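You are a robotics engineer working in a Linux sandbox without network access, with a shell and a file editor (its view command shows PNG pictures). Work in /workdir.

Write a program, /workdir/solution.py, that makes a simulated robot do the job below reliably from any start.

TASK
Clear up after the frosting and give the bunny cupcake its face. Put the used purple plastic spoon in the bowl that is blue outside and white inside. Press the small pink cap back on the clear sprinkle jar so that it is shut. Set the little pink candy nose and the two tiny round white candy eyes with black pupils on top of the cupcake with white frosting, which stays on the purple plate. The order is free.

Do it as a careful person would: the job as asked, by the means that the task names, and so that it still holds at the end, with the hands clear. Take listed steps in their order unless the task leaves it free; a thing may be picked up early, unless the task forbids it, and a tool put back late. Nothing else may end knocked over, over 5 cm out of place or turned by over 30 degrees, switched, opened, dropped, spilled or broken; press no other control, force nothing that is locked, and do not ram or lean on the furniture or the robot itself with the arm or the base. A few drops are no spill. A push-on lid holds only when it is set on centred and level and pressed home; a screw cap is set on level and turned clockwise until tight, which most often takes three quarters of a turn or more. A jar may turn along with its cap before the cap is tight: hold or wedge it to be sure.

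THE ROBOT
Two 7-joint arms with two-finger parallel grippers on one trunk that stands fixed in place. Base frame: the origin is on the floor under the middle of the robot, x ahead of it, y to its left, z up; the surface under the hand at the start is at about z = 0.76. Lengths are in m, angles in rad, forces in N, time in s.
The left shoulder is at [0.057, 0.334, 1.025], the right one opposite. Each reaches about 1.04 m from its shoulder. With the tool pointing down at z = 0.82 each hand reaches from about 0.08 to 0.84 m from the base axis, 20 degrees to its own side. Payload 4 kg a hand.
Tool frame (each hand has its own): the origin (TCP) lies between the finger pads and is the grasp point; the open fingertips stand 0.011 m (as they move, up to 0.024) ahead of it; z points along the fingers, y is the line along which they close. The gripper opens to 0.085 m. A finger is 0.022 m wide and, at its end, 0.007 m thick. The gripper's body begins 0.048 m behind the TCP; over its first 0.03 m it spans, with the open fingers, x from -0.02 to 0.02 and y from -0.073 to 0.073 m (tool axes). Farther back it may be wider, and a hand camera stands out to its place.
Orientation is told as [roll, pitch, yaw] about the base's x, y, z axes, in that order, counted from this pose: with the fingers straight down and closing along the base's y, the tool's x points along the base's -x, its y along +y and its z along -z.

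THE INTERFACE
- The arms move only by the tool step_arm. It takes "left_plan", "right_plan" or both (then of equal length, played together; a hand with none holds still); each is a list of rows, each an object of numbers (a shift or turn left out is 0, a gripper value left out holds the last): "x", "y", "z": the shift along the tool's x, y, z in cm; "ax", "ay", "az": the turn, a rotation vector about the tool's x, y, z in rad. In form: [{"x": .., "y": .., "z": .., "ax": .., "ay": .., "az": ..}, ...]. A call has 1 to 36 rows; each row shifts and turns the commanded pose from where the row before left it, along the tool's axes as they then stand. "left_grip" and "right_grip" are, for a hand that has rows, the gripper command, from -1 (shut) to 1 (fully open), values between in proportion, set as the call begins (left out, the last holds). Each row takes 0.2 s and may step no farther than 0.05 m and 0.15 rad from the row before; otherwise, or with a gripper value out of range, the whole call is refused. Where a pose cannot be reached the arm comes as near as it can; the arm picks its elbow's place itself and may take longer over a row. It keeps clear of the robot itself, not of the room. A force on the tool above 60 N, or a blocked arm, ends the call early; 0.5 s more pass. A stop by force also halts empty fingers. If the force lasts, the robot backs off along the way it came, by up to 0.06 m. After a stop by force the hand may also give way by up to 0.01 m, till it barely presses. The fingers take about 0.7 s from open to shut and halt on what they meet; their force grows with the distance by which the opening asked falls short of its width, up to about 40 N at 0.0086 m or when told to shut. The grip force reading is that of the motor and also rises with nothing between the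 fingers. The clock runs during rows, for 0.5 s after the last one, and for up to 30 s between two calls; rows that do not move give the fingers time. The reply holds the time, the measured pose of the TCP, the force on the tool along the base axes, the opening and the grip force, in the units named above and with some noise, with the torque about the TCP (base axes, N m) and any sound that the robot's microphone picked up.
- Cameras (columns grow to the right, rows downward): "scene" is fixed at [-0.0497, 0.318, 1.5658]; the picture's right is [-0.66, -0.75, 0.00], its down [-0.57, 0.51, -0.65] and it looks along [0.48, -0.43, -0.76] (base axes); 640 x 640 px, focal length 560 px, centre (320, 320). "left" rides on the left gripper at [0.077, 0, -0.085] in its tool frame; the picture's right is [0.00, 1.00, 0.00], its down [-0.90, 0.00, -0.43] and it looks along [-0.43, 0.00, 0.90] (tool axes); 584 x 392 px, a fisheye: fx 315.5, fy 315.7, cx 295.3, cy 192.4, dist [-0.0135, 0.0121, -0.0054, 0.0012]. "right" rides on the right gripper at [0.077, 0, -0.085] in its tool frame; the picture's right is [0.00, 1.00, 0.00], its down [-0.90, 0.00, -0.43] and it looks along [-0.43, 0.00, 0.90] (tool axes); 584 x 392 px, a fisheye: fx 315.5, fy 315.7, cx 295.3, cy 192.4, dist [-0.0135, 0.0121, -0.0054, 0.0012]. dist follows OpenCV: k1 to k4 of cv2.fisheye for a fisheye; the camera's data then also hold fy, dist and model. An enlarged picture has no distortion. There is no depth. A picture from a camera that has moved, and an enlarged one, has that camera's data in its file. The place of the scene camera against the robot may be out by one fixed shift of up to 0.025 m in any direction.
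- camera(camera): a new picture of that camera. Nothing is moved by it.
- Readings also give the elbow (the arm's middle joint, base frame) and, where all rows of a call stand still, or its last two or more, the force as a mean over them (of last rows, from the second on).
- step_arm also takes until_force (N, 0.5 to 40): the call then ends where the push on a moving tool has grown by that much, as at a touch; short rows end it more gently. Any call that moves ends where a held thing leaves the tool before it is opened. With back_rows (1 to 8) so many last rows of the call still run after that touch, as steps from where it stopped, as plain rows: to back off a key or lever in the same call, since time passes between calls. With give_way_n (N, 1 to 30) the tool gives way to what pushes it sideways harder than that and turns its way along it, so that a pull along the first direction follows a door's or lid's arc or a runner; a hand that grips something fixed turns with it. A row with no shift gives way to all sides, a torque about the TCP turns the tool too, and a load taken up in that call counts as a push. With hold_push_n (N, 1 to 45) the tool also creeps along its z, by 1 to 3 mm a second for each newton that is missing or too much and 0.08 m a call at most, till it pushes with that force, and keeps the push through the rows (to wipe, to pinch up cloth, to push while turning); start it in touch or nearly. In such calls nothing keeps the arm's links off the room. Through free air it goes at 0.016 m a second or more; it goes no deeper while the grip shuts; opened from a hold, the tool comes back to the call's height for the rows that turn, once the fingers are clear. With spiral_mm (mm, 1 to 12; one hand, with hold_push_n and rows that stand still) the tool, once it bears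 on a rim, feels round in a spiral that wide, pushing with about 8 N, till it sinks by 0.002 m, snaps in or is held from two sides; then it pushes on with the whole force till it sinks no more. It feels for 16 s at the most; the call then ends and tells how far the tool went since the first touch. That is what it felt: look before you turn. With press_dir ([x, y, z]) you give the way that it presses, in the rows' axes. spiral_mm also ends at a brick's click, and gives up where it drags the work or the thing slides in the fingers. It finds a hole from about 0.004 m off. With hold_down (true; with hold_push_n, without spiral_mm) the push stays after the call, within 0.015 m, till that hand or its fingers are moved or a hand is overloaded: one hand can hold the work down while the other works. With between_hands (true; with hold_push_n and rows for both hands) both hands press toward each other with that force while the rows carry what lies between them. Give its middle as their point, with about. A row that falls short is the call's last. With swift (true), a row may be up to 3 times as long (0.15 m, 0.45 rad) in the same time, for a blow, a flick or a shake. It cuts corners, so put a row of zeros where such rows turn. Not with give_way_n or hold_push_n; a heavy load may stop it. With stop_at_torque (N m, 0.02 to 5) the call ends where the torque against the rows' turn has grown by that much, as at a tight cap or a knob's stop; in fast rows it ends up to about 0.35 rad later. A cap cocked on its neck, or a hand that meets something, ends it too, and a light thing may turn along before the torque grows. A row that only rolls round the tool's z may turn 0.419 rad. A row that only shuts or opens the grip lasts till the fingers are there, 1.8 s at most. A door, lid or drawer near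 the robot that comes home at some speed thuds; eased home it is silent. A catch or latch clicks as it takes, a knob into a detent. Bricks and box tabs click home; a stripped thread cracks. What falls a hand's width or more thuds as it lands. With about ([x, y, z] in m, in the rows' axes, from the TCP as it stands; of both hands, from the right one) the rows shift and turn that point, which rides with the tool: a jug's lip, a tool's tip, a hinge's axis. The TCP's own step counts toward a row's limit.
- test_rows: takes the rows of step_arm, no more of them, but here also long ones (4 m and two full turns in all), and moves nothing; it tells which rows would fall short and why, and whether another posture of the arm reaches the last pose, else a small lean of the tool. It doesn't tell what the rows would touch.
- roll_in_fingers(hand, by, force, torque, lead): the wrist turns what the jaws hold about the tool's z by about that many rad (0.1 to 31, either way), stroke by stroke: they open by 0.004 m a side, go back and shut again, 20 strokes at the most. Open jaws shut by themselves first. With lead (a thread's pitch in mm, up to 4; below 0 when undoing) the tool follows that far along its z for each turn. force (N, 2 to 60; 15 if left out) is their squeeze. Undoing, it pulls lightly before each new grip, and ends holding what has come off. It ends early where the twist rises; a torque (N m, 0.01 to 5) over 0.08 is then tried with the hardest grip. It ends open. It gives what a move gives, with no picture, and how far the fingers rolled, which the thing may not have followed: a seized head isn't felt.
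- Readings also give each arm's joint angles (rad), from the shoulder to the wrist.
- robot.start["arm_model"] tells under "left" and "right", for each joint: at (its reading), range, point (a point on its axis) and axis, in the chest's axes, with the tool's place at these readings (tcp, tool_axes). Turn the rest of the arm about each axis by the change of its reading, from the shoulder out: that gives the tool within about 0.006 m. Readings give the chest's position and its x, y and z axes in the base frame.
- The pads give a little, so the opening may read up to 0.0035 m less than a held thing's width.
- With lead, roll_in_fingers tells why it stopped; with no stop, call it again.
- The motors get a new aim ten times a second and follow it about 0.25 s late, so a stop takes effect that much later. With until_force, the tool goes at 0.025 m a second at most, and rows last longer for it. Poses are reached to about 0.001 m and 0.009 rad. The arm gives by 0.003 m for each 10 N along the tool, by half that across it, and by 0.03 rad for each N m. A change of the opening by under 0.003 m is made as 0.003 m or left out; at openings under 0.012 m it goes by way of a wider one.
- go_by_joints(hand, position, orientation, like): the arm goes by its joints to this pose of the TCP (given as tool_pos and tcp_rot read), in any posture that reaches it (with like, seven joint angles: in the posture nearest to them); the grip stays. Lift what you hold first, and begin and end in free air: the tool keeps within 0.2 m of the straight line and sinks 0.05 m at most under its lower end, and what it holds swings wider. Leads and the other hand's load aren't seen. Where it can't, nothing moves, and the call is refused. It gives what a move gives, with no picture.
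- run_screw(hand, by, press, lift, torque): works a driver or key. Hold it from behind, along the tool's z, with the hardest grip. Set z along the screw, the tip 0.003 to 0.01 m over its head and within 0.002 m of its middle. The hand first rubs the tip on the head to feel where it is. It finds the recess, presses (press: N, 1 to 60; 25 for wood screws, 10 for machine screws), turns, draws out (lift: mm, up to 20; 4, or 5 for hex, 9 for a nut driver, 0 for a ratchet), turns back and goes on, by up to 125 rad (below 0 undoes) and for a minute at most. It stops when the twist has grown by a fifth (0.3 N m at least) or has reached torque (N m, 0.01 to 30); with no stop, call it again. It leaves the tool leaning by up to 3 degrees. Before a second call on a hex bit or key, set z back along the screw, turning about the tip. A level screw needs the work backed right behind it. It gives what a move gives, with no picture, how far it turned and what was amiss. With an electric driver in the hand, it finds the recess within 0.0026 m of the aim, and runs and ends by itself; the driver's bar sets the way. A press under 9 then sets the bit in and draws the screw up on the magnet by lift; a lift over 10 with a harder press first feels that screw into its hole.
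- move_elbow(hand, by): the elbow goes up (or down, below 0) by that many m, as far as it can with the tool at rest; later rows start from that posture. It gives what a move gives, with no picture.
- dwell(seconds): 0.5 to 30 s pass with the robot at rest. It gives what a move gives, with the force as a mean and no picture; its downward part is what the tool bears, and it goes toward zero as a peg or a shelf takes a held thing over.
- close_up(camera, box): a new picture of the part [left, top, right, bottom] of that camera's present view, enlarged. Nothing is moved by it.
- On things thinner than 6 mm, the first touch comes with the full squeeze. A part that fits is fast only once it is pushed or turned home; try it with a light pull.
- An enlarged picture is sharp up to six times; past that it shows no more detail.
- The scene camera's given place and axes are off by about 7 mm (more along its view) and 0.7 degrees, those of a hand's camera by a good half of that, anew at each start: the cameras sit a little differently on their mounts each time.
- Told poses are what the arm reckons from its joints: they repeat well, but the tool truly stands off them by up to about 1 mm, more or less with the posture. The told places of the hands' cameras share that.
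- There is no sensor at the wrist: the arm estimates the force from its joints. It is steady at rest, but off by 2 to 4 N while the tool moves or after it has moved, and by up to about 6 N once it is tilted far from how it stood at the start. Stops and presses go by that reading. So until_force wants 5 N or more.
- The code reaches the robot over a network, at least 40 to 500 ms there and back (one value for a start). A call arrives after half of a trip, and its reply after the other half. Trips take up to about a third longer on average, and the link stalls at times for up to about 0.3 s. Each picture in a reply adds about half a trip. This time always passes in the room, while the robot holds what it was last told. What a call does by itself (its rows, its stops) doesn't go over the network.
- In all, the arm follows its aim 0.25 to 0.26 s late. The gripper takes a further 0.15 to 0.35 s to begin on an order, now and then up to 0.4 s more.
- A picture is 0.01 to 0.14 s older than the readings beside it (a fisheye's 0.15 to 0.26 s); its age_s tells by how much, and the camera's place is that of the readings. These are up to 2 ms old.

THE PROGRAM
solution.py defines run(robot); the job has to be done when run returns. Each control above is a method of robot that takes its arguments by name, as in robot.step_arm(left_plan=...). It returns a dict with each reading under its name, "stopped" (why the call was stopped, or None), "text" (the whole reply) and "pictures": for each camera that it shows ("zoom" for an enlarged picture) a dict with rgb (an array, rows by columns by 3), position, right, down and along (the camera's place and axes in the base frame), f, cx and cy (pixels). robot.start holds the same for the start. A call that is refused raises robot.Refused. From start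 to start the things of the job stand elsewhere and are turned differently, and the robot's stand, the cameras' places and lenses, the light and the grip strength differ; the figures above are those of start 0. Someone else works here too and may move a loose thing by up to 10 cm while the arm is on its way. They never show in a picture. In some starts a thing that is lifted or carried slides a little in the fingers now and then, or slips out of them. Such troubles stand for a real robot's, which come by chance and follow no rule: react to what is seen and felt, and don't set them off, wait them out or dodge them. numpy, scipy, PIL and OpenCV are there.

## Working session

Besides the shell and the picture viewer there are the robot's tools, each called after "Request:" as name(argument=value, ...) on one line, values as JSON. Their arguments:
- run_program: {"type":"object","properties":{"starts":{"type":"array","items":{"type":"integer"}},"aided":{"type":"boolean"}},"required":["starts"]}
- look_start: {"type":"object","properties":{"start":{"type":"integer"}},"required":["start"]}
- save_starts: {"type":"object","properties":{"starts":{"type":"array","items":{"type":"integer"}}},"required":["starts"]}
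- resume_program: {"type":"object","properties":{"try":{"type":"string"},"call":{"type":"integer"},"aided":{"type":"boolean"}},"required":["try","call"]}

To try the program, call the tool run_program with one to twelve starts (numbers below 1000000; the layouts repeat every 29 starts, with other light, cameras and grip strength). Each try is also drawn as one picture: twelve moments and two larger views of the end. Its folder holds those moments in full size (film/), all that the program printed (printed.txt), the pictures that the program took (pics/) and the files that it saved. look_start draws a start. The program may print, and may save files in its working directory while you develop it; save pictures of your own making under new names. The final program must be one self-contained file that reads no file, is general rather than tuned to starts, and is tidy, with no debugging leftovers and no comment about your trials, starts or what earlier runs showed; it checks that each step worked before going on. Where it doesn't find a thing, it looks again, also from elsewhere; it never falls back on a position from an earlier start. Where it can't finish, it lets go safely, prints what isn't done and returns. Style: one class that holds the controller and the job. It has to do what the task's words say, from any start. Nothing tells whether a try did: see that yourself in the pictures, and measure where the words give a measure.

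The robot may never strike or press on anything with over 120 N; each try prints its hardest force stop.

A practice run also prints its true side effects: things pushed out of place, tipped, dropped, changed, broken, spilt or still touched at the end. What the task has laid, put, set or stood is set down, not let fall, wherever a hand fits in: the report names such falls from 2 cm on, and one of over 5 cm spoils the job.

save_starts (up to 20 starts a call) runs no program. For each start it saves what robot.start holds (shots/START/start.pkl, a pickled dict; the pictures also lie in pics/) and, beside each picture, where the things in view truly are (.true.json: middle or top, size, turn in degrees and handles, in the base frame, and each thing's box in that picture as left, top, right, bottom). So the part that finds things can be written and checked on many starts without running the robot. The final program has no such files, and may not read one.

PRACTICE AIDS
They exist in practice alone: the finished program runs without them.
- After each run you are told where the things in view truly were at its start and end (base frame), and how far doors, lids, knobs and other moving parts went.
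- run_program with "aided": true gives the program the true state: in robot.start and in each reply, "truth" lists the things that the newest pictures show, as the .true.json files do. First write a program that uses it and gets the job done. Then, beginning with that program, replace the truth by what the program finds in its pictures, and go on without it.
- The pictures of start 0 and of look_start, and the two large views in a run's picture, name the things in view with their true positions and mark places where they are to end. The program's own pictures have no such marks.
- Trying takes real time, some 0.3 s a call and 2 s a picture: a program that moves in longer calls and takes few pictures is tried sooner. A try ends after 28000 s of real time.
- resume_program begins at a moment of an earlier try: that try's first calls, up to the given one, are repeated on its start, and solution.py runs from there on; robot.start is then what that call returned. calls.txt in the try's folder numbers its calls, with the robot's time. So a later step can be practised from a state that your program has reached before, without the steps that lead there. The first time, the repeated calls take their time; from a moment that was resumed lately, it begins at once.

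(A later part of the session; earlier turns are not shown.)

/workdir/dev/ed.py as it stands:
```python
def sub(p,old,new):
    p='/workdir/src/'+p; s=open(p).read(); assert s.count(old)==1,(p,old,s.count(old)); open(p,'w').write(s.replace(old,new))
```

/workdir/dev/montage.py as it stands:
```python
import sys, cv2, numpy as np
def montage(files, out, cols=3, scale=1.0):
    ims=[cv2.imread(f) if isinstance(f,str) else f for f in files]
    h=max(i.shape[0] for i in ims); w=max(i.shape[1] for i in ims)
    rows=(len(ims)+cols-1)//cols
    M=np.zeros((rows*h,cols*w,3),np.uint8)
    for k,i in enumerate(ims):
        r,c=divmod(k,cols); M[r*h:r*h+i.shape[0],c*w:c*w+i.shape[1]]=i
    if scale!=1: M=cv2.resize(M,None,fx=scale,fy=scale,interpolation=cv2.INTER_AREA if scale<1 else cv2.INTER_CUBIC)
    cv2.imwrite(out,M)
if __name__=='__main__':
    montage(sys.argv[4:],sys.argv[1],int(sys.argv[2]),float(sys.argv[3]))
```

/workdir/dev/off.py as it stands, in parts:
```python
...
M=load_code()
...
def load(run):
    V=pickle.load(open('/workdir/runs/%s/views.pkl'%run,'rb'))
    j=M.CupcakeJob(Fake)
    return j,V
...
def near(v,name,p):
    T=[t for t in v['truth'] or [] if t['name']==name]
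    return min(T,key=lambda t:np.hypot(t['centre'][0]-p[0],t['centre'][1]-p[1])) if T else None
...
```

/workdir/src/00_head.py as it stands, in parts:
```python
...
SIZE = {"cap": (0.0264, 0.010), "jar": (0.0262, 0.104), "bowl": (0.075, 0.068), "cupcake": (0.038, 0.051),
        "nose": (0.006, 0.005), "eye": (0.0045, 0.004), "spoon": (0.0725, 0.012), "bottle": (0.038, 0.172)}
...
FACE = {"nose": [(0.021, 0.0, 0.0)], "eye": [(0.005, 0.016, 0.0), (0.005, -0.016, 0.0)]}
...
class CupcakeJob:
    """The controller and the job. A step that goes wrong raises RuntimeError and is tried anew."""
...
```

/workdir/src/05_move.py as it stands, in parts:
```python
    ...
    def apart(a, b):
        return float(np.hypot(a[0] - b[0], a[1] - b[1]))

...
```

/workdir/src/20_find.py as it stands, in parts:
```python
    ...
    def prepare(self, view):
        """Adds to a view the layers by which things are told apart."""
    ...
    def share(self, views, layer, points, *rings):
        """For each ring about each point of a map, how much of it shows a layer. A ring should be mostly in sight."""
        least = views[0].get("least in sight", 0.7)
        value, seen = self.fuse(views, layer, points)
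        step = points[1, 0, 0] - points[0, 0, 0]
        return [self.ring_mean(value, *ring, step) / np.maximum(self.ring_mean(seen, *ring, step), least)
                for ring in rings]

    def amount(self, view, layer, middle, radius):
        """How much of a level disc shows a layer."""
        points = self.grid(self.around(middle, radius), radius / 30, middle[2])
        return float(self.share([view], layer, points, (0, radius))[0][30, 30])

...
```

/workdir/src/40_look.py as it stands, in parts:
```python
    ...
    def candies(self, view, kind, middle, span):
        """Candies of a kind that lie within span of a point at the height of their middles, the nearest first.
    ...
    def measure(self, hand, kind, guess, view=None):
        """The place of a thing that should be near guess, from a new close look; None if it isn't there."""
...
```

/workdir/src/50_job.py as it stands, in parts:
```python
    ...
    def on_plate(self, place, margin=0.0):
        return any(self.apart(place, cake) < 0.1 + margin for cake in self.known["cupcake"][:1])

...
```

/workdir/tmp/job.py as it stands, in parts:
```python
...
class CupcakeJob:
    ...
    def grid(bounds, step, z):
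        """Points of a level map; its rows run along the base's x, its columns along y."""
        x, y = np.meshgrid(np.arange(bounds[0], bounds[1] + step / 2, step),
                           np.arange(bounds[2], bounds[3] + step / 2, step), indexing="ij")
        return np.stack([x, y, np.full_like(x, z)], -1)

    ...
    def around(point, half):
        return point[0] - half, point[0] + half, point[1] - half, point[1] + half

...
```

```bash
cd /workdir; cat src/50_job.py src/90_run.py
```

```text
    # ---------------------------------------------------------------- taking and letting go

    def load_place(self):
        place, turn = self.pose(self.load["hand"])
        return place + turn @ self.load["at"]

    def lose(self):
        """Notes that the load has left the hand, and over which place."""
        if self.load:
            self.known[self.load["kind"]].insert(0, self.load_place())
        self.load = None

    def forget(self, kind, *places):
        self.known[kind] = [other for other in self.known[kind] if all(self.apart(other, place) > 0.011 for place in places)]

    def on_plate(self, place, margin=0.0):
        return any(self.apart(place, cake) < 0.1 + margin for cake in self.known["cupcake"][:1])

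    def bears(self, hand):
        return self.state[hand + "_grasp_force"] > 4

    def grasp(self, hand, kind, pose, asked):
        """Comes down till the fingertips touch beside a thing, and shuts them."""
        opening = GRIPS[kind][0]
        self.move(hand, pose + (SIZE[kind][1] + 0.006) * RAISED, pace=0.015, width=opening)
        self.lower(hand, pose + 0.007 * RAISED)
        self.settle(hand, pose + 0.007 * RAISED)
        if not self.touch(hand, 0.02) or self.where(hand)[2] > pose[2] + (0.0065 if self.on_plate(pose) else 0.003):
            raise RuntimeError("the fingers did not come down beside the %s" % kind)
        if kind not in FACE:
            self.shift(hand, (self.reach(asked + 0.004) - self.reach(opening) + 0.001) * UP, 0.005)
        self.grip(hand, asked)
        if kind == "nose" and not self.bears(hand):  # it may stand on its edge
            self.grip(hand, 0.002)

    def take_up(self, hand, kind, place):
        """Notes where the thing just gripped lies in the tool frame."""
        (radius, height), (tcp, turn) = SIZE[kind], self.pose(hand)
        angles = np.linspace(0, 2 * PI, 24)
        outline = radius * np.column_stack([np.cos(angles), np.sin(angles), 0 * angles])
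        if kind == "spoon":
            outline = np.outer(np.linspace(-radius, radius, 24), self.spoon_way)
        self.load = {"hand": hand, "kind": kind, "home": self.where(hand), "at": (place - tcp) @ turn,
                     "shape": (place - tcp + outline - height / 2 * UP) @ turn}
        self.forget(kind, place)

    def pick(self, hand, kind, place, stances):
        """Takes a thing from the table in the best of these stances, and sees that it came along."""
        opening, asked, look = GRIPS[kind]

        def pose_at(place, yaw, lean):
            return self.holding(np.append(place[:2], TABLE), yaw, lean, self.tips(hand, kind, lean))

        stances = [stance for stance in stances if not abs(np.sin(stance[0] - self.shunned)) < 0.4] or stances
        floor = 0.05 if self.on_plate(place) and kind in FACE else min(SIZE[kind][0], 0.03) + 0.006
        pose = self.best_pose(hand, [pose_at(place, *stance) for stance in stances], opening, (place, floor))
        self.hover(hand, self.in_reach(hand, pose + look * RAISED), 0.06 if kind == "spoon" else opening)
        seen = self.measure(hand, kind, place)
        if seen is None or self.apart(seen, place) > 0.01:
            raise RuntimeError("the %s has been moved" % kind)
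        self.shunned = pose[3]
        for tighter in (0, 0.0001, 0.0002, 0.0003):
            place = seen
            self.grasp(hand, kind, pose_at(place, *pose[3:]), asked - tighter)
            self.take_up(hand, kind, place)
            self.rise(hand, look if kind in FACE else 0.014, pace=0.005)
            if kind not in FACE or self.bears(hand) or (seen := self.measure(hand, kind, place)) is None:
                self.check_load()
                self.shunned = np.nan
                return
            self.lose()
        raise RuntimeError("the %s stays on the table" % kind)

    def check_load(self, view=None):
        """Feels that the load is still between the fingers, and sees where a cap sits in them."""
        hand, kind = self.load["hand"], self.load["kind"]
        if kind != "eye" and not self.bears(hand) and self.width(hand) < GRIPS[kind][1] + 0.002:
            self.lose()
            raise RuntimeError("the %s is not between the fingers" % kind)
        if kind == "cap":
            (place, turn), guess = self.pose(hand), self.load_place()
            seen = self.measure_cap(view or self.zoom(hand, guess, 0.05), guess)
            if seen is None:
                raise RuntimeError("the cap does not sit right in the fingers")
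            self.load["at"] = (seen - place) @ turn

    def let_go(self, hand, opening, by):
        self.load = None
        self.grip(hand, opening)
        self.rise(hand, by, pace=0.01)

    def put_back(self, home):
        """Sets the load down where the hand has this pose."""
        hand, kind = self.load["hand"], self.load["kind"]
        if self.apart(self.where(hand), home) > 0.005:
            self.travel(hand, home + 0.02 * RAISED)
        if not self.move(hand, home + 0.006 * RAISED, pace=0.005, until_force=9):
            self.touch(hand, 0.007)
        self.lose()
        self.let_go(hand, GRIPS[kind][0], 0.02)

    def part_hands(self):
        """Turns hands that face each other downward again; an empty one leaves first."""
        holder = self.load and self.load["hand"]
        for hand in sorted(HANDS, key=lambda hand: hand == holder):
            place, turn = self.pose(hand)
            if abs(turn[2, 1]) > 0.1:
                self.swivel(hand, place if hand == holder else PARK[hand][:3], self.turn(PI))

    def recover(self):
        """Leaves both hands empty, upright and in free air."""
        for last in (False, False, True):
            try:
                self.part_hands()
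                if self.load:
                    here = self.where(self.load["hand"])
                    self.put_back(here + (self.load["home"] - here) * (RAISED if last else 1))
                for hand in HANDS:
                    if self.where(hand)[2] < 0.9:
                        self.let_go(hand, self.width(hand) + 0.008, 0.905 - self.where(hand)[2])
                    if abs(self.where(hand)[4]) > 0.3:
                        self.travel(hand, self.where(hand) * UPRIGHT)
                return
            except (RuntimeError, self.robot.Refused) as trouble:
                print("While backing off:", trouble)

    def bring_over(self, hand, kind, plan, above):
        """Holds the load above the pose that plan gives for a thing's place, anew if the thing was moved meanwhile."""
        before = None
        for _ in range(4):
            place = self.known[kind][0]
            pose = plan(place)
            self.hover(hand, pose + above * RAISED)
            if any(other is not None and self.apart(other, place) < 0.012
                   for other in (before, self.measure(hand, kind, place))):
                self.check_load()
                return pose
            before = place
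            self.find(kind, hand)
        raise RuntimeError("the place of the %s could not be measured" % kind)

    # ---------------------------------------------------------------- the job

    def over_jar(self, hand, jar, leans, offset):
        """The best pose that holds a point of the tool a little over the jar's mouth."""
        poses = [self.holding(jar + 0.022 * UP, yaw, lean, offset) for yaw, lean in self.stances(hand, jar, leans)]
        return self.best_pose(hand, poses, GRIPS["cap"][0], (jar, 0.04))

    def sight_jar(self, hand):
        """Measures the jar from close over it, and in the same picture a held cap. Tells whether the jar was there."""
        view = self.zoom(hand, self.known["jar"][0], 0.06)
        jar = self.measure_jar(view, self.known["jar"][0], 0.012)
        if jar is not None:
            self.known["jar"][0] = jar
            if self.load:
                self.check_load(view)
        return jar is not None

    def hook_cap(self, hand, yaw, lean):
        """Hooks the tilted cap over the jar's neck, draws the neck into it, levels it and lowers it.

        Returns how high its middle then is over the rim."""
        jar = self.known["jar"][0]
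        sign = np.copysign(1, self.turn(yaw)[:, 0] @ (jar - self.shoulder(hand)))
        way = sign * self.turn(yaw)[:, 0]
        lip = self.load["at"] - (NECK * way + SIZE["cap"][1] / 2 * UP) @ self.turn(yaw, lean)
        start, behind, hooked, level, down = (self.holding(jar + (past - NECK) * way - depth * UP, yaw, lean + sign * tilt, lip)
                                              for past, depth, tilt in HOOK)
        self.move(hand, start, pace=0.005)
        self.settle(hand, start)
        for pose in (behind, hooked):
            self.move(hand, pose, pace=0.0012, rest=2, until_force=6)
        if not self.play({hand: self.rows(hand, [level, level, down], 0.0012)}, until_force=6):
            raise RuntimeError("the cap did not meet the jar")
        return self.load_place()[2] - jar[2]

    def set_cap(self, hand):
        """Sets the cap on the neck. It is a close fit, so where it stays on the rim it is turned a little and tried again."""
        for _ in range(3):
            above = self.over_jar(hand, self.known["jar"][0], [self.load["home"][4]], self.load["at"])
            self.hover(hand, above)
            if self.sight_jar(hand):
                break
            self.find("jar", hand)
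        else:
            raise RuntimeError("the jar's place could not be measured")
        for _ in range(3):
            height = self.hook_cap(hand, above[3] + next(self.twists), above[4])
            if height < -0.0005:
                self.lose()
                return self.let_go(hand, GRIPS["cap"][0], 0.027)
            self.rise(hand, 0.008, pace=0.004, rest=0)
            self.move(hand, self.holding(self.known["jar"][0] + 0.022 * UP, self.where(hand)[3], above[4], self.load["at"]), pace=0.005)
            if height < 0.003 or not self.sight_jar(hand):  # a cap that came partly down is askew in the fingers
                break
        raise RuntimeError("the cap did not go over the jar's neck")

    def press_cap(self, hand, lean):
        """Presses straight down on the cap with the fingertips, ever harder, till it is heard to snap home."""
        if not self.sight_jar(hand):
            self.find("jar", hand)
        jar = self.known["jar"][0]
        corner = np.array([-0.011 * np.sign(lean) * (abs(lean) > 0.03), self.middle[hand], self.reach(0.02)])
        if self.where(hand)[2] > jar[2] + 0.06:
            self.hover(hand, self.over_jar(hand, jar, [lean], corner), 0.02)
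        self.move(hand, self.holding(jar + 0.014 * UP, self.where(hand)[3], lean, corner), pace=0.01, width=0.02)
        free = np.array(self.state[hand + "_force"])
        if not self.touch(hand, 0.024, force=6):
            raise RuntimeError("the cap is not on the jar")
        spot = self.pose(hand)[0]
        for _ in range(20):
            push, drift = self.state[hand + "_force"] - free, self.pose(hand)[0] - spot
            if self.snapped or push[2] > 46 or np.hypot(*drift[:2]) > 0.004:
                break
            way = np.clip(push / 6700 - 0.7 * drift, -0.001, 0.001)
            self.shift(hand, np.append(way[:2], -min(10, 51 - push[2]) / 3300), 0.0012, rest=1)
        self.rise(hand, 0.03, pace=0.01, width=0.026)

    def free_place(self):
        """The middle of the widest bare part of the table that both hands reach."""
        points = self.grid(AREA, 0.002, TABLE)
        room = ndimage.distance_transform_edt(self.relief([0.002])[0] < TABLE + 0.002)
        room *= (np.abs(points[..., 0] - 0.47) < 0.11) & (np.abs(points[..., 1]) < 0.22)
        return points.reshape(-1, 3)[np.argmax(room)]

    def turn_cap_over(self, giver):
        """Passes a cap that lay open side up to the other hand, which takes it by its top and sets it down."""
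        taker, at, spot = OTHER[giver], np.array([0, 0, 0.0165]), self.free_place()
        ready = {hand: np.array([0.42, 0.06 * SIDE[hand], 1.02, PI, 0]) for hand in HANDS}
        facing = {hand: Rotation.from_euler("xy", SIDE[hand] * np.array([-PI / 2, -PI / 4])).as_matrix() for hand in HANDS}
        self.travel(giver, ready[giver] + [0, 0, 0, 0, self.where(giver)[4]])
        self.swivel(giver, ready[giver][:3], facing[giver] @ self.pose(giver)[1])
        self.swivel(taker, ready[taker][:3], facing[taker] @ self.turn(PI), 0.075)
        place, turn = self.pose(taker)
        self.shift(taker, self.load_place() - turn @ at - place, 0.005, rest=3)
        self.grip(taker, GRIPS["cap"][1], rest=6)
        if not self.bears(taker):
            raise RuntimeError("the other hand did not get hold of the cap")
        self.load.update(hand=taker, at=at, home=self.holding(spot + 0.005 * UP, PI, 0, at))
        self.grip(giver, 0.075)
        self.part_hands()
        self.put_back(self.load["home"])

    def shut_jar(self):
        hand, jar = self.find("jar", partner="cap")
        lean = self.over_jar(hand, jar, (0, 0.07, 0.13, 0.2, 0.28), np.array([0, 0, 0.017]))[4]
        self.snapped = False
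        if self.amount(self.zoom(hand, jar, 0.05), "pink", jar + 0.004 * UP, 0.02) < 0.7:
            cap = self.find("cap", hand)[1]
            if self.overturned:
                self.pick(hand, "cap", cap, self.stances(hand, cap))
                self.turn_cap_over(hand)
                cap = self.find("cap", hand)[1]
            self.pick(hand, "cap", cap, self.stances(hand, cap, [lean]))
            self.set_cap(hand)
        self.press_cap(hand, lean)
        if not self.snapped:
            raise RuntimeError("the cap did not snap home")
        self.finished.add("cap")

    def read_face(self, hand=None):
        """Looks from above which candies lie on the cupcake."""
        hand, cake = self.find("cupcake", hand)
        top = np.append(cake[:2], TABLE + SIZE["cupcake"][1] + 0.001)
        view = self.zoom(hand, top, 0.05)
        self.face = {part: self.candies(view, part, top, 0.036) for part in FACE}
        self.face["eye"] += [cake + way for way in self.blanks if all(self.apart(cake + way, eye) > 0.008 for eye in self.face["eye"])]
        self.finished -= set(FACE)
        self.finished |= {part for part in FACE if len(self.face[part]) >= len(FACE[part])}

    def search_plate(self, hand, kind):
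        """Looks from all sides for a candy that has fallen on the plate, where the cupcake may hide it."""
        cake = self.known["cupcake"][0] * [1, 1, 0] + (TABLE + 0.0055) * UP
        least, most = self.yaws(hand, cake)
        for bearing in np.linspace(least - 0.25, most + 0.25, 5):
            outward, yaw = self.turn(bearing)[:, 0], np.clip(bearing, least + 0.25, most - 0.25)
            self.travel(hand, self.holding(cake + 0.125 * outward + 0.2 * UP, yaw, 0, CAMERA), 0.085)
            view = self.zoom(hand, cake + 0.055 * outward, 0.06)
            for place in self.candies(view, kind, cake + 0.055 * outward, 0.05):
                if not self.covered(view, place) and self.apart(place, cake) > 0.027:
                    self.known[kind].insert(0, place)
                    return self.uncover(hand, place)

    def uncover(self, hand, place):
        """Eases the cupcake along its plate where it leaves the fingers no room at a fallen candy."""
        cake, gap = self.known["cupcake"][0], self.apart(place, self.known["cupcake"][0])
        if gap < 0.055:
            way = (cake - place) * [1, 1, 0] / gap
            start = cake * [1, 1, 0] - 0.058 * way + (TABLE + 0.022) * UP
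            poses = [self.holding(start, np.arctan2(way[1], way[0]) + PI * half, 0, [0, 0, self.reach(0.02)]) for half in range(-2, 4)]
            self.hover(hand, self.best_pose(hand, poses, 0.02, (start, 0.03)), 0.02)
            self.shift(hand, (0.07 - gap) * way, 0.002, until_force=5)
            self.shift(hand, -0.008 * way, 0.004)
            self.rise(hand, 0.045)
            self.known["cupcake"][0] = cake + (0.06 - gap) * way
            self.read_face(hand)

    def free_slot(self, cake, kind):
        """The free place on the frosting that suits a part best, for a face that is turned as its nose lies."""
        points = self.grid(self.around(cake, 0.021), 0.001, TABLE + SIZE["cupcake"][1] + SIZE[kind][1] / 2 + 0.0015)
        points = points[np.linalg.norm((points - cake)[..., :2], axis=-1) < 0.0215]
        nose = self.face["nose"][0] - cake if self.face["nose"] else (1, 0)
        slots = cake + Rotation.from_rotvec(np.arctan2(nose[1], nose[0]) * UP).apply(FACE[kind])
        cost = np.linalg.norm((points - slots[:, None])[..., :2], axis=-1).min(0)
        for other in sum(self.face.values(), []):
            cost += 3 * np.maximum(0.021 - np.linalg.norm((points - other)[:, :2], axis=1), 0)
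        return points[np.argmin(cost)]

    def add_candy(self, kind):
        def plan(cake):
            slot, stances = self.free_slot(cake, kind), self.stances(hand, cake, [self.load["home"][4]])
            return self.best_pose(hand, [self.holding(slot, *stance, self.load["at"]) for stance in stances], 0.016, (cake, 0.04))

        count = len(self.face[kind])
        lost = [place for place in self.known[kind][:1] if place[2] > TABLE + 0.03 and self.on_plate(place, 0.04)]
        if lost or not any(self.face.values()):
            hand = self.hand_for(*self.known["cupcake"][:1] or [SHOULDER])
            self.read_face(hand)
            if len(self.face[kind]) > count:
                return self.forget(kind, *lost)
            if lost:
                self.search_plate(hand, kind)
        hand, place = self.find(kind, partner="cupcake")
        self.pick(hand, kind, place, self.stances(hand, place))
        self.known[kind].append(place)
        pose = self.bring_over(hand, "cupcake", plan, 0.018)
        self.lower(hand, pose)
        if kind == "eye" and self.overturned:
            self.blanks.append(self.load_place() - self.known["cupcake"][0])
        self.lose()
        self.let_go(hand, self.width(hand) + 0.006, 0.02)
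        self.read_face(hand)
        if len(self.face[kind]) <= count:
            raise RuntimeError("the %s is not seen on the cupcake" % kind)
        self.forget(kind, place, self.known[kind][0])

    def stow_spoon(self):
        """Lays the spoon into the bowl head first, leaning as it will come to rest."""
        def plan(bowl):
            low = np.append(bowl[:2], TABLE + 0.046)
            poses = [self.holding(low - 0.027 * head * self.turn(yaw)[:, 0], yaw, lean, self.load["at"])
                     for yaw, lean in self.stances(hand, bowl, [-0.52 * head])]
            return self.best_pose(hand, poses, 0.03, (bowl, SIZE["bowl"][0] + 0.015))

        hand = self.find("bowl", partner="spoon")[0]
        spoon = self.find("spoon", hand)[1]
        heading = np.arctan2(self.spoon_way[1], self.spoon_way[0])
        self.pick(hand, "spoon", spoon, [(heading + PI * half, 0) for half in range(-2, 4)])
        head = self.spoon_way @ self.pose(hand)[1][:, 0]
        pose = self.bring_over(hand, "bowl", plan, 0.075)
        self.lower(hand, pose + 0.022 * RAISED)
        self.touch(hand, 0.035, pace=0.002)
        self.lose()
        self.let_go(hand, 0.03, 0.09)
        self.move(hand, self.where(hand) * UPRIGHT, rest=0)
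        bowl = self.known["bowl"][0]
        if self.amount(self.peer(hand, "bowl", bowl), "violet", np.append(bowl[:2], TABLE + 0.04), 0.06) < 0.04:
            raise RuntimeError("the spoon is not seen in the bowl")
        self.finished.add("spoon")

    def attempt(self, name, step):
        try:
            if self.votes is None:
                self.survey()
            step()
            self.swing = 0.0
        except (RuntimeError, self.robot.Refused) as trouble:
            print("At the %s: %s" % (name, trouble))
            self.swing = 1.2 - min(self.swing, 1.2)
            self.recover()

    def run(self):
        steps = {"cap": (self.shut_jar, "the jar is not shut"),
                 "nose": (lambda: self.add_candy("nose"), "the nose is not on the cupcake"),
                 "eye": (lambda: self.add_candy("eye"), "an eye is not on the cupcake"),
                 "spoon": (self.stow_spoon, "the spoon is not in the bowl")}
        tries = {"cap": 5, "nose": 6, "eye": 8, "spoon": 4}
        while todo := [name for name in steps if name not in self.finished and tries[name]]:
            tries[todo[0]] -= 1
            self.attempt(todo[0], steps[todo[0]][0])
        self.attempt("end", lambda: [self.park(hand) for hand in HANDS])
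        for name, (_, undone) in steps.items():
            if name not in self.finished:
                print("Not done:", undone)


def run(robot):
    CupcakeJob(robot).run()
```

```bash
cd /workdir/dev; cat off.py; cat wrap.py; cat x_res.py; cat build.sh; cat runs.txt; ls /workdir; ls /workdir/tries 2>/dev/null | tail -30
```

```text
import sys,pickle,glob,time,importlib.util,numpy as np,cv2
sys.path.insert(0,'/workdir/dev')
from montage import montage
def load_code():
    src=''.join(open(f).read() for f in sorted(glob.glob('/workdir/src/[0-8]*.py')))
    src=src.replace('        while score.max() > 0.5','        self.fit=[round(float(score.max()),2)]\n        while score.max() > 0.5')
    open('/workdir/tmp/job.py','w').write(src)
    spec=importlib.util.spec_from_file_location('job','/workdir/tmp/job.py'); m=importlib.util.module_from_spec(spec); spec.loader.exec_module(m); return m
M=load_code()
class Fake: 
    start=pickle.load(open('/workdir/shots/0/start.pkl','rb'))
RUNS=['005_start29','005_start3','005_start12']+['011_start%d'%i for i in (31,4,34,35,7,11,42,44)]
def load(run):
    V=pickle.load(open('/workdir/runs/%s/views.pkl'%run,'rb'))
    j=M.CupcakeJob(Fake)
    return j,V
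def truth(V,name):
    out=[]
    for v in V:
        for t in v.get('truth') or []:
            if t['name']==name and all(np.linalg.norm(np.array(t['centre'])-o['centre'])>0.004 for o in out): out.append(t)
    return out
def ready(run):
    j,V=load(run); j.mount=pickle.load(open('/workdir/tmp/cal.pkl','rb'))[run]
    S=[v for v in V if v['tag']=='survey' or (run.startswith('005') and 'dist' in v and v['hand']!='scene')]
    for v in S:
        v['clear']=j.clear_mask(v)
        if hasattr(j,'prepare'): j.prepare(v)
    j.views=S
    return j,S,V
def job_of(run):
    D=pickle.load(open('/workdir/runs/%s/views.pkl'%run,'rb')); j=M.CupcakeJob(Fake)
    j.mount=D['mount']; j.middle=D['middle']; j.known=D['known']; j.votes=D['votes']
    return j,D['views']
def near(v,name,p):
    T=[t for t in v['truth'] or [] if t['name']==name]
    return min(T,key=lambda t:np.hypot(t['centre'][0]-p[0],t['centre'][1]-p[1])) if T else None
def draw(j,v,im,pts,col=(0,255,0)):
    for p in j.pixels(v,np.asarray(pts).reshape(-1,3)): cv2.circle(im,(int(p[0]*16),int(p[1]*16)),14,col,-1,cv2.LINE_AA,4)

def strip(v): return {k:x for k,x in v.items() if not(isinstance(x,np.ndarray) and x.ndim==2 and x.shape[0]>10)}
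def dataset(name):
    """calibrated job + views; the first ten (or tagged) are the survey"""
    import os
    f='/workdir/tmp/ds_%s.pkl'%name
    j=M.CupcakeJob(Fake)
    if not os.path.exists(f):
        D=pickle.load(open('/workdir/runs/%s/views.pkl'%name,'rb'))
        if isinstance(D,dict) and 'gain' in D: j.mount,j.gain,V=D['mount'],D['gain'],D['views']; S=list(range(10))
        else:
            V=D['views'] if isinstance(D,dict) else [v for v in D if v['hand']!='scene']
            S=list(range(10)) if isinstance(D,dict) else [i for i,v in enumerate(V) if v['tag']=='survey' or (name.startswith('005') and 'dist' in v)]
            for v in V: v['position']=v['tool'][0]+j.axes(v)@j.lens[v['hand']]['from_tcp']
            j.calibrate([j.prepare(V[i]) for i in S])
        pickle.dump((j.mount,j.gain,[strip(v) for v in V],S),open(f,'wb'))
    j.mount,j.gain,V,S=pickle.load(open(f,'rb'))
    return j,[V[i] for i in S],V
ALL=RUNS+['013_start%d'%s for s in (1,29,4,13)]


# ======== development wrapper
import pickle, time, traceback
NAMES={'cap':'jar cap','jar':'sprinkle jar','bowl':'cereal bowl','cupcake':'frosted cupcake','nose':'candy nose','eye':'candy eye','spoon':'plastic spoon'}
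def fmt(x):
    if isinstance(x,np.ndarray): return '['+' '.join('%.4f'%v for v in x.ravel()[:6])+']'
    if isinstance(x,(float,np.floating)): return '%.4f'%x
    if isinstance(x,dict): return '{..}'
    if isinstance(x,(list,tuple)): return '('+', '.join(fmt(v) for v in x[:4])+(' ..' if len(x)>4 else '')+')'
    return str(x)
class Spy:
    def __init__(s,robot):
        s.r=robot; s.start=robot.start if 'left' in (robot.start.get('pictures') or {}) and 'right' in robot.start['pictures'] else dict(robot.start,pictures={h:robot.camera(camera=h)['pictures'][h] for h in HANDS}); s.Refused=robot.Refused; s.n=0; s.f=open('log.txt','w'); s.truth=robot.start.get('truth'); s.depth=0; s.seen={}
    def log(s,*a): print('  '*s.depth+' '.join(fmt(x) for x in a),file=s.f,flush=True)
    def __getattr__(s,name):
        def call(**k):
            s.n+=1
            rep=getattr(s.r,name)(**k)
            if rep.get('pictures') and rep.get('truth') is not None: s.truth=rep['truth']
            if 'left_tool_pos' in rep:
                extra=[l[:110] for l in rep['text'].split('\n') if not l.startswith(('left_','right_','chest','time_s','truth','left joints','right joints'))]
                for h in HANDS:
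                    if h+'_plan' in k or k.get('hand')==h:
                        s.log('#%d'%s.n,h[0],'t%.1f'%rep['time_s'],'n%d'%len(k.get(h+'_plan',[])),np.array(rep[h+'_tool_pos']),'F',rep[h+'_force'].__repr__(),'w',rep[h+'_width'],'g%.1f'%rep[h+'_grasp_force'],*extra)
            return rep
        return call
class Dev(CupcakeJob):
    views=[]
    def picture(self,hand,reply):
        v=super().picture(hand,reply)
        keep={k:x for k,x in v.items() if not(isinstance(x,np.ndarray) and x.ndim==2 and x.shape[0]>10)}
        keep.update(truth=reply.get('truth'),call=self.robot.n,tag='/'.join(self.stack),load=dict(self.load) if self.load else None)
        self.views.append(keep); self.robot.log('#%d'%self.robot.n,'VIEW',len(self.views)-1)
        return v
    def true(self,kind,p):
        T=[t for t in self.robot.truth or [] if t['name']==NAMES.get(kind,'candy eye')]
        if not T or p is None: return ''
        t=min(T,key=lambda t:self.apart(t['centre'],p))
        return 'ERR[%s] mm %s z %.3f tilt %s'%(kind,np.round((np.array(p[:2])-t['centre'][:2])*1000,1),t['centre'][2],t.get('tilt'))
def spy(name,after=None):
    base=getattr(CupcakeJob,name)
    def f(self,*a,**k):
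        r=self.robot; name in ('fit_edges','best_pose','amount','measure_jar','measure_cap','candies') or r.log('>',name,*[x for x in a if not isinstance(x,dict) and not callable(x) and not(isinstance(x,list) and len(x)>4)]); r.depth+=1; self.stack.append(name); t=time.process_time()
        try: out=base(self,*a,**k)
        except Exception as e:
            r.log('!!',type(e).__name__,str(e)[:150]); raise
        finally: r.depth-=1; self.stack.pop()
        if after: r.log('<',name,out,*after(self,out,*a),'cpu%.1f'%(time.process_time()-t))
        return out
    setattr(Dev,name,f)
Dev.stack=[]
for n in ('find','pick','put_back','recover','set_cap','press_cap','shut_jar','add_candy','lose','let_go','hook_cap','search_plate','uncover','peer','grasp','turn_cap_over','swivel','bring_over','check_load'):
    if hasattr(CupcakeJob,n): spy(n)
spy('survey',lambda s,o:['middle',s.middle['left'],s.middle['right']]+['\n      %s %s %s'%(k,fmt(v),'') for k,v in s.known.items()])
spy('measure',lambda s,o,h,kind,*a:[s.true(kind,o)])
spy('measure_jar',lambda s,o,*a:[s.true('jar',o)])
spy('measure_cap',lambda s,o,*a:[s.true('cap',o)])
spy('candies',lambda s,o,v,kind,*a:[s.true(kind,p) for p in o])
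spy('read_face',lambda s,o,*a:[{k:len(v) for k,v in s.face.items()}.__repr__()])
spy('stow_spoon')
spy('amount',lambda s,o,*a:[])
spy('fit_edges',lambda s,o,*a:[])
spy('best_pose',lambda s,o,*a:[])
def run(robot):
    job=Dev(Spy(robot))
    try: MAIN(job)
    except Exception: print('CRASH',traceback.format_exc().strip().split('\n')[-1]); job.robot.log(traceback.format_exc())
    finally:
        pickle.dump(dict(views=job.views,mount=job.mount,gain=job.gain,middle=job.middle,known=job.known,votes=job.votes),open('views.pkl','wb'))
def MAIN(job): job.run()

def MAIN(job):
    job.survey(); job.finished|={'cap','spoon'}; job.known['nose'].insert(0,np.array([0.2587,-0.0479,0.85])); job.run()
#!/bin/bash
# build.sh final | dev [extra.py]
cd /workdir
if [ "$1" = final ]; then cat src/[0-9]*.py > solution.py; else cat src/[0-8]*.py dev/wrap.py $2 > solution.py; fi
python3 -c "import ast;ast.parse(open('solution.py').read())" && wc -l solution.py
013_start1 013_start29 013_start4 013_start13 015_start2 015_start9 015_start13 015_start29 016_start39 016_start30 016_start4 016_start36 016_start40 016_start41 016_start45 016_start46 017_start39 017_start13 017_start29
dev
pics
runs
shots
solution.py
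src
start0
tmpsed: can't read NOTES.md: No such file or directory
```

```bash
cd /workdir/dev; ls ../runs | tr '\n' ' '; cat > t_face.py <<'EOF'
from off import *
import os
names={'nose':'candy nose','eye':'candy eye'}
for run in sys.argv[1:]:
    f='/workdir/runs/%s/views.pkl'%run
    if not os.path.exists(f): continue
    D=pickle.load(open(f,'rb'))
    if not isinstance(D,dict) or 'gain' not in D: continue
    j=M.CupcakeJob(Fake); j.mount,j.gain=D['mount'],D['gain']
    for i,v in enumerate(D['views']):
        if v['tag'].endswith('read_face') and 'dist' not in v:
            cake=near(v,'frosted cupcake',[0,0])
            if cake is None: continue
            v=j.prepare(dict(v))
            top=np.append(cake['centre'][:2],M.TABLE+0.052)
            out=[]
            for part in names:
                for p in j.candies(v,part,top,0.036):
                    t=near(v,names[part],p)
                    pts=j.grid(j.around(p,0.015),0.0005,p[2])
                    w=j.share([v],'white',pts,(0.0075,0.0095))[0][30,30]
                    out.append('%s z%.3f d%.0f off%.0f plate %.2f white %.2f'%(part,t['centre'][2] if t else 0,1000*j.apart(t['centre'],p) if t else -1,1000*j.apart(p,top),j.amount(v,'plate',p,0.01),w))
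            print(run,i,' | '.join(out))
EOF
python3 t_face.py $(ls ../runs | grep -E '^0(15|16|17|18|19|2)')
```

```text
003_start0 004_start29 004_start3 005_start12 005_start29 005_start3 006_start12 007_start29 008_start29 009_start29 010_start1 010_start10 010_start37 010_start8 011_start11 011_start31 011_start34 011_start35 011_start4 011_start42 011_start44 011_start7 012_start29 013_start1 013_start13 013_start29 013_start4 014_start29 014_start5 014_start6 015_start13 015_start2 015_start29 015_start9 016_start30 016_start36 016_start39 016_start4 016_start40 016_start41 016_start45 016_start46 017_start13 017_start29 017_start39 018_start13 018_start30 019_start13 019_start30 020_start13 020_start39 021_start39 022_start39 023_start13 023_start39 024_start13 024_start39 024_start4 024_start8 025_start39 015_start13 46 nose z0.813 d1 off18 plate 0.00 white 1.00 | eye z0.812 d1 off17 plate 0.00 white 1.00
015_start13 55 nose z0.813 d2 off19 plate 0.00 white 1.00 | eye z0.812 d1 off16 plate 0.00 white 1.00 | eye z0.812 d1 off17 plate 0.00 white 1.00
015_start2 67 nose z0.810 d1 off24 plate -0.00 white 1.00
015_start2 75 nose z0.810 d0 off24 plate 0.01 white 0.99 | eye z0.812 d1 off17 plate 0.00 white 1.00
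015_start2 83 nose z0.810 d1 off25 plate -0.00 white 1.00 | eye z0.812 d1 off17 plate 0.00 white 1.00 | eye z0.812 d1 off18 plate 0.00 white 1.00
015_start29 27 nose z0.811 d1 off23 plate -0.00 white 1.00
015_start29 36 nose z0.811 d1 off23 plate -0.00 white 1.00 | eye z0.812 d1 off18 plate 0.00 white 1.00
015_start29 44 nose z0.811 d1 off23 plate -0.00 white 1.00 | eye z0.812 d0 off16 plate 0.00 white 1.00 | eye z0.812 d1 off17 plate 0.00 white 1.00
015_start9 80 nose z0.811 d2 off24 plate -0.00 white 1.00
015_start9 88 nose z0.811 d1 off23 plate -0.00 white 1.00 | eye z0.812 d1 off16 plate 0.00 white 1.00
015_start9 96 nose z0.811 d2 off24 plate -0.00 white 1.00 | eye z0.812 d1 off16 plate 0.00 white 1.00 | eye z0.813 d1 off19 plate 0.00 white 1.00
016_start39 39 
021_start39 49 
021_start39 54 
021_start39 61 
021_start39 90 
021_start39 102 
021_start39 114 
021_start39 126 
021_start39 133 eye z0.813 d1 off19 plate 0.00 white 1.00
021_start39 140 eye z0.812 d1 off16 plate 0.00 white 1.00 | eye z0.813 d1 off18 plate 0.00 white 1.00
024_start13 35 
024_start13 41 nose z0.811 d2 off23 plate 0.00 white 1.00
024_start13 50 nose z0.811 d1 off22 plate -0.00 white 1.00 | eye z0.812 d1 off15 plate 0.00 white 1.00
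024_start13 57 nose z0.811 d1 off23 plate 0.08 white 0.82 | eye z0.813 d2 off16 plate 0.00 white 1.00 | eye z0.812 d1 off16 plate 0.00 white 1.00
024_start39 22 
024_start39 28 nose z0.811 d2 off23 plate 0.00 white 1.00
024_start39 36 nose z0.811 d2 off22 plate 0.03 white 0.94 | eye z0.813 d1 off18 plate 0.00 white 1.00
024_start39 43 nose z0.811 d2 off23 plate -0.00 white 1.00 | eye z0.812 d1 off15 plate 0.00 white 1.00 | eye z0.813 d1 off19 plate 0.00 white 1.00
024_start4 22 
024_start4 28 nose z0.811 d1 off21 plate -0.00 white 1.00
024_start4 37 nose z0.811 d1 off22 plate 0.00 white 1.00 | eye z0.812 d1 off16 plate 0.00 white 1.00
024_start4 44 nose z0.811 d0 off22 plate 0.00 white 1.00 | eye z0.812 d0 off18 plate -0.00 white 1.00 | eye z0.813 d1 off19 plate 0.00 white 1.00
024_start8 30 
024_start8 36 nose z0.811 d0 off22 plate 0.00 white 1.00
024_start8 43 nose z0.811 d1 off23 plate -0.00 white 1.00 | eye z0.812 d1 off17 plate 0.00 white 1.00
024_start8 50 nose z0.811 d0 off22 plate -0.00 white 1.00 | eye z0.812 d1 off16 plate 0.00 white 1.00 | eye z0.812 d1 off16 plate 0.00 white 1.00
025_start39 13 
025_start39 16 nose z0.765 d22 off30 plate 0.40 white 0.42
025_start39 26 eye z0.813 d1 off19 plate 0.00 white 1.00
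025_start39 35 nose z0.811 d2 off19 plate -0.00 white 1.00 | eye z0.813 d1 off21 plate 0.00 white 1.00
025_start39 42 nose z0.811 d1 off19 plate -0.00 white 1.00 | eye z0.812 d1 off16 plate 0.00 white 1.00 | eye z0.813 d2 off20 plate 0.00 white 1.00
```

```bash
cd /workdir; cat start0/pics/000_scene.true.json 2>/dev/null | head -c 3000; ls start0/pics
```

```text
000_left.json
000_left.png
000_right.json
000_right.png
000_scene.json
000_scene.png
```

View /workdir/start0/pics/000_scene.png

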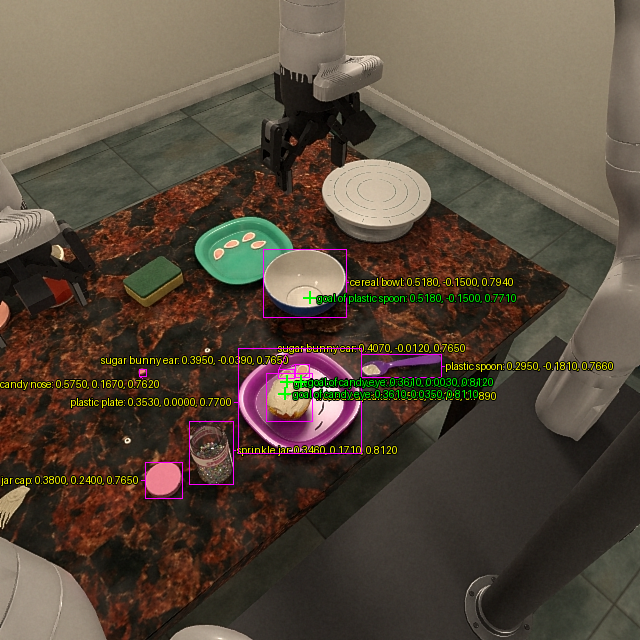

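```bash
cd /workdir/dev; python3 - <<'EOF'
from ed import sub
sub('50_job.py','''        self.face = {part: self.candies(view, part, top, 0.036) for part in FACE}
''','''        self.face = {part: [place for place in self.candies(view, part, top, 0.036)
                            if self.amount(view, "plate", place, 0.01) < 0.22] for part in FACE}
''')
sub('50_job.py','''        floor = 0.05 if self.on_plate(place) and kind in FACE else min(SIZE[kind][0], 0.03) + 0.006
''','''        screened = kind in FACE and self.on_plate(place)  # the cupcake would hide it in the last look
        floor = 0.05 if screened else min(SIZE[kind][0], 0.03) + 0.006
''')
sub('50_job.py','''        seen = self.measure(hand, kind, place)
        if seen is None or self.apart(seen, place) > 0.01:''','''        seen = place if screened else self.measure(hand, kind, place)
        if seen is None or self.apart(seen, place) > 0.01:''')
EOF
./build.sh dev; cat sum.py
```

```text
1325 solution.py
import sys,glob,re,pickle,numpy as np
for d in sorted(glob.glob('/workdir/runs/%s_start*'%sys.argv[1]),key=lambda d:int(d.split('start')[1])):
    L=[l.strip() for l in open(d+'/log.txt')]
    g=[l.split()[3] for l in L if l.startswith('> grasp')]
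    snap=[re.search(r'F \[[^]]*\]',l).group(0) for l in L if 'heard: snap' in l]
    heard=[l.split()[0]+' '+l[l.index('heard'):][:40] for l in L if 'heard' in l and 'snap' not in l]
    print(d.split('/')[-1],'grasps',{k:g.count(k) for k in dict.fromkeys(g)},'surveys',sum(l.startswith('> survey') for l in L),'peers',sum(l.startswith('> peer') for l in L),snap,heard,[l.split()[4] for l in L if l.startswith('< stow')])
```

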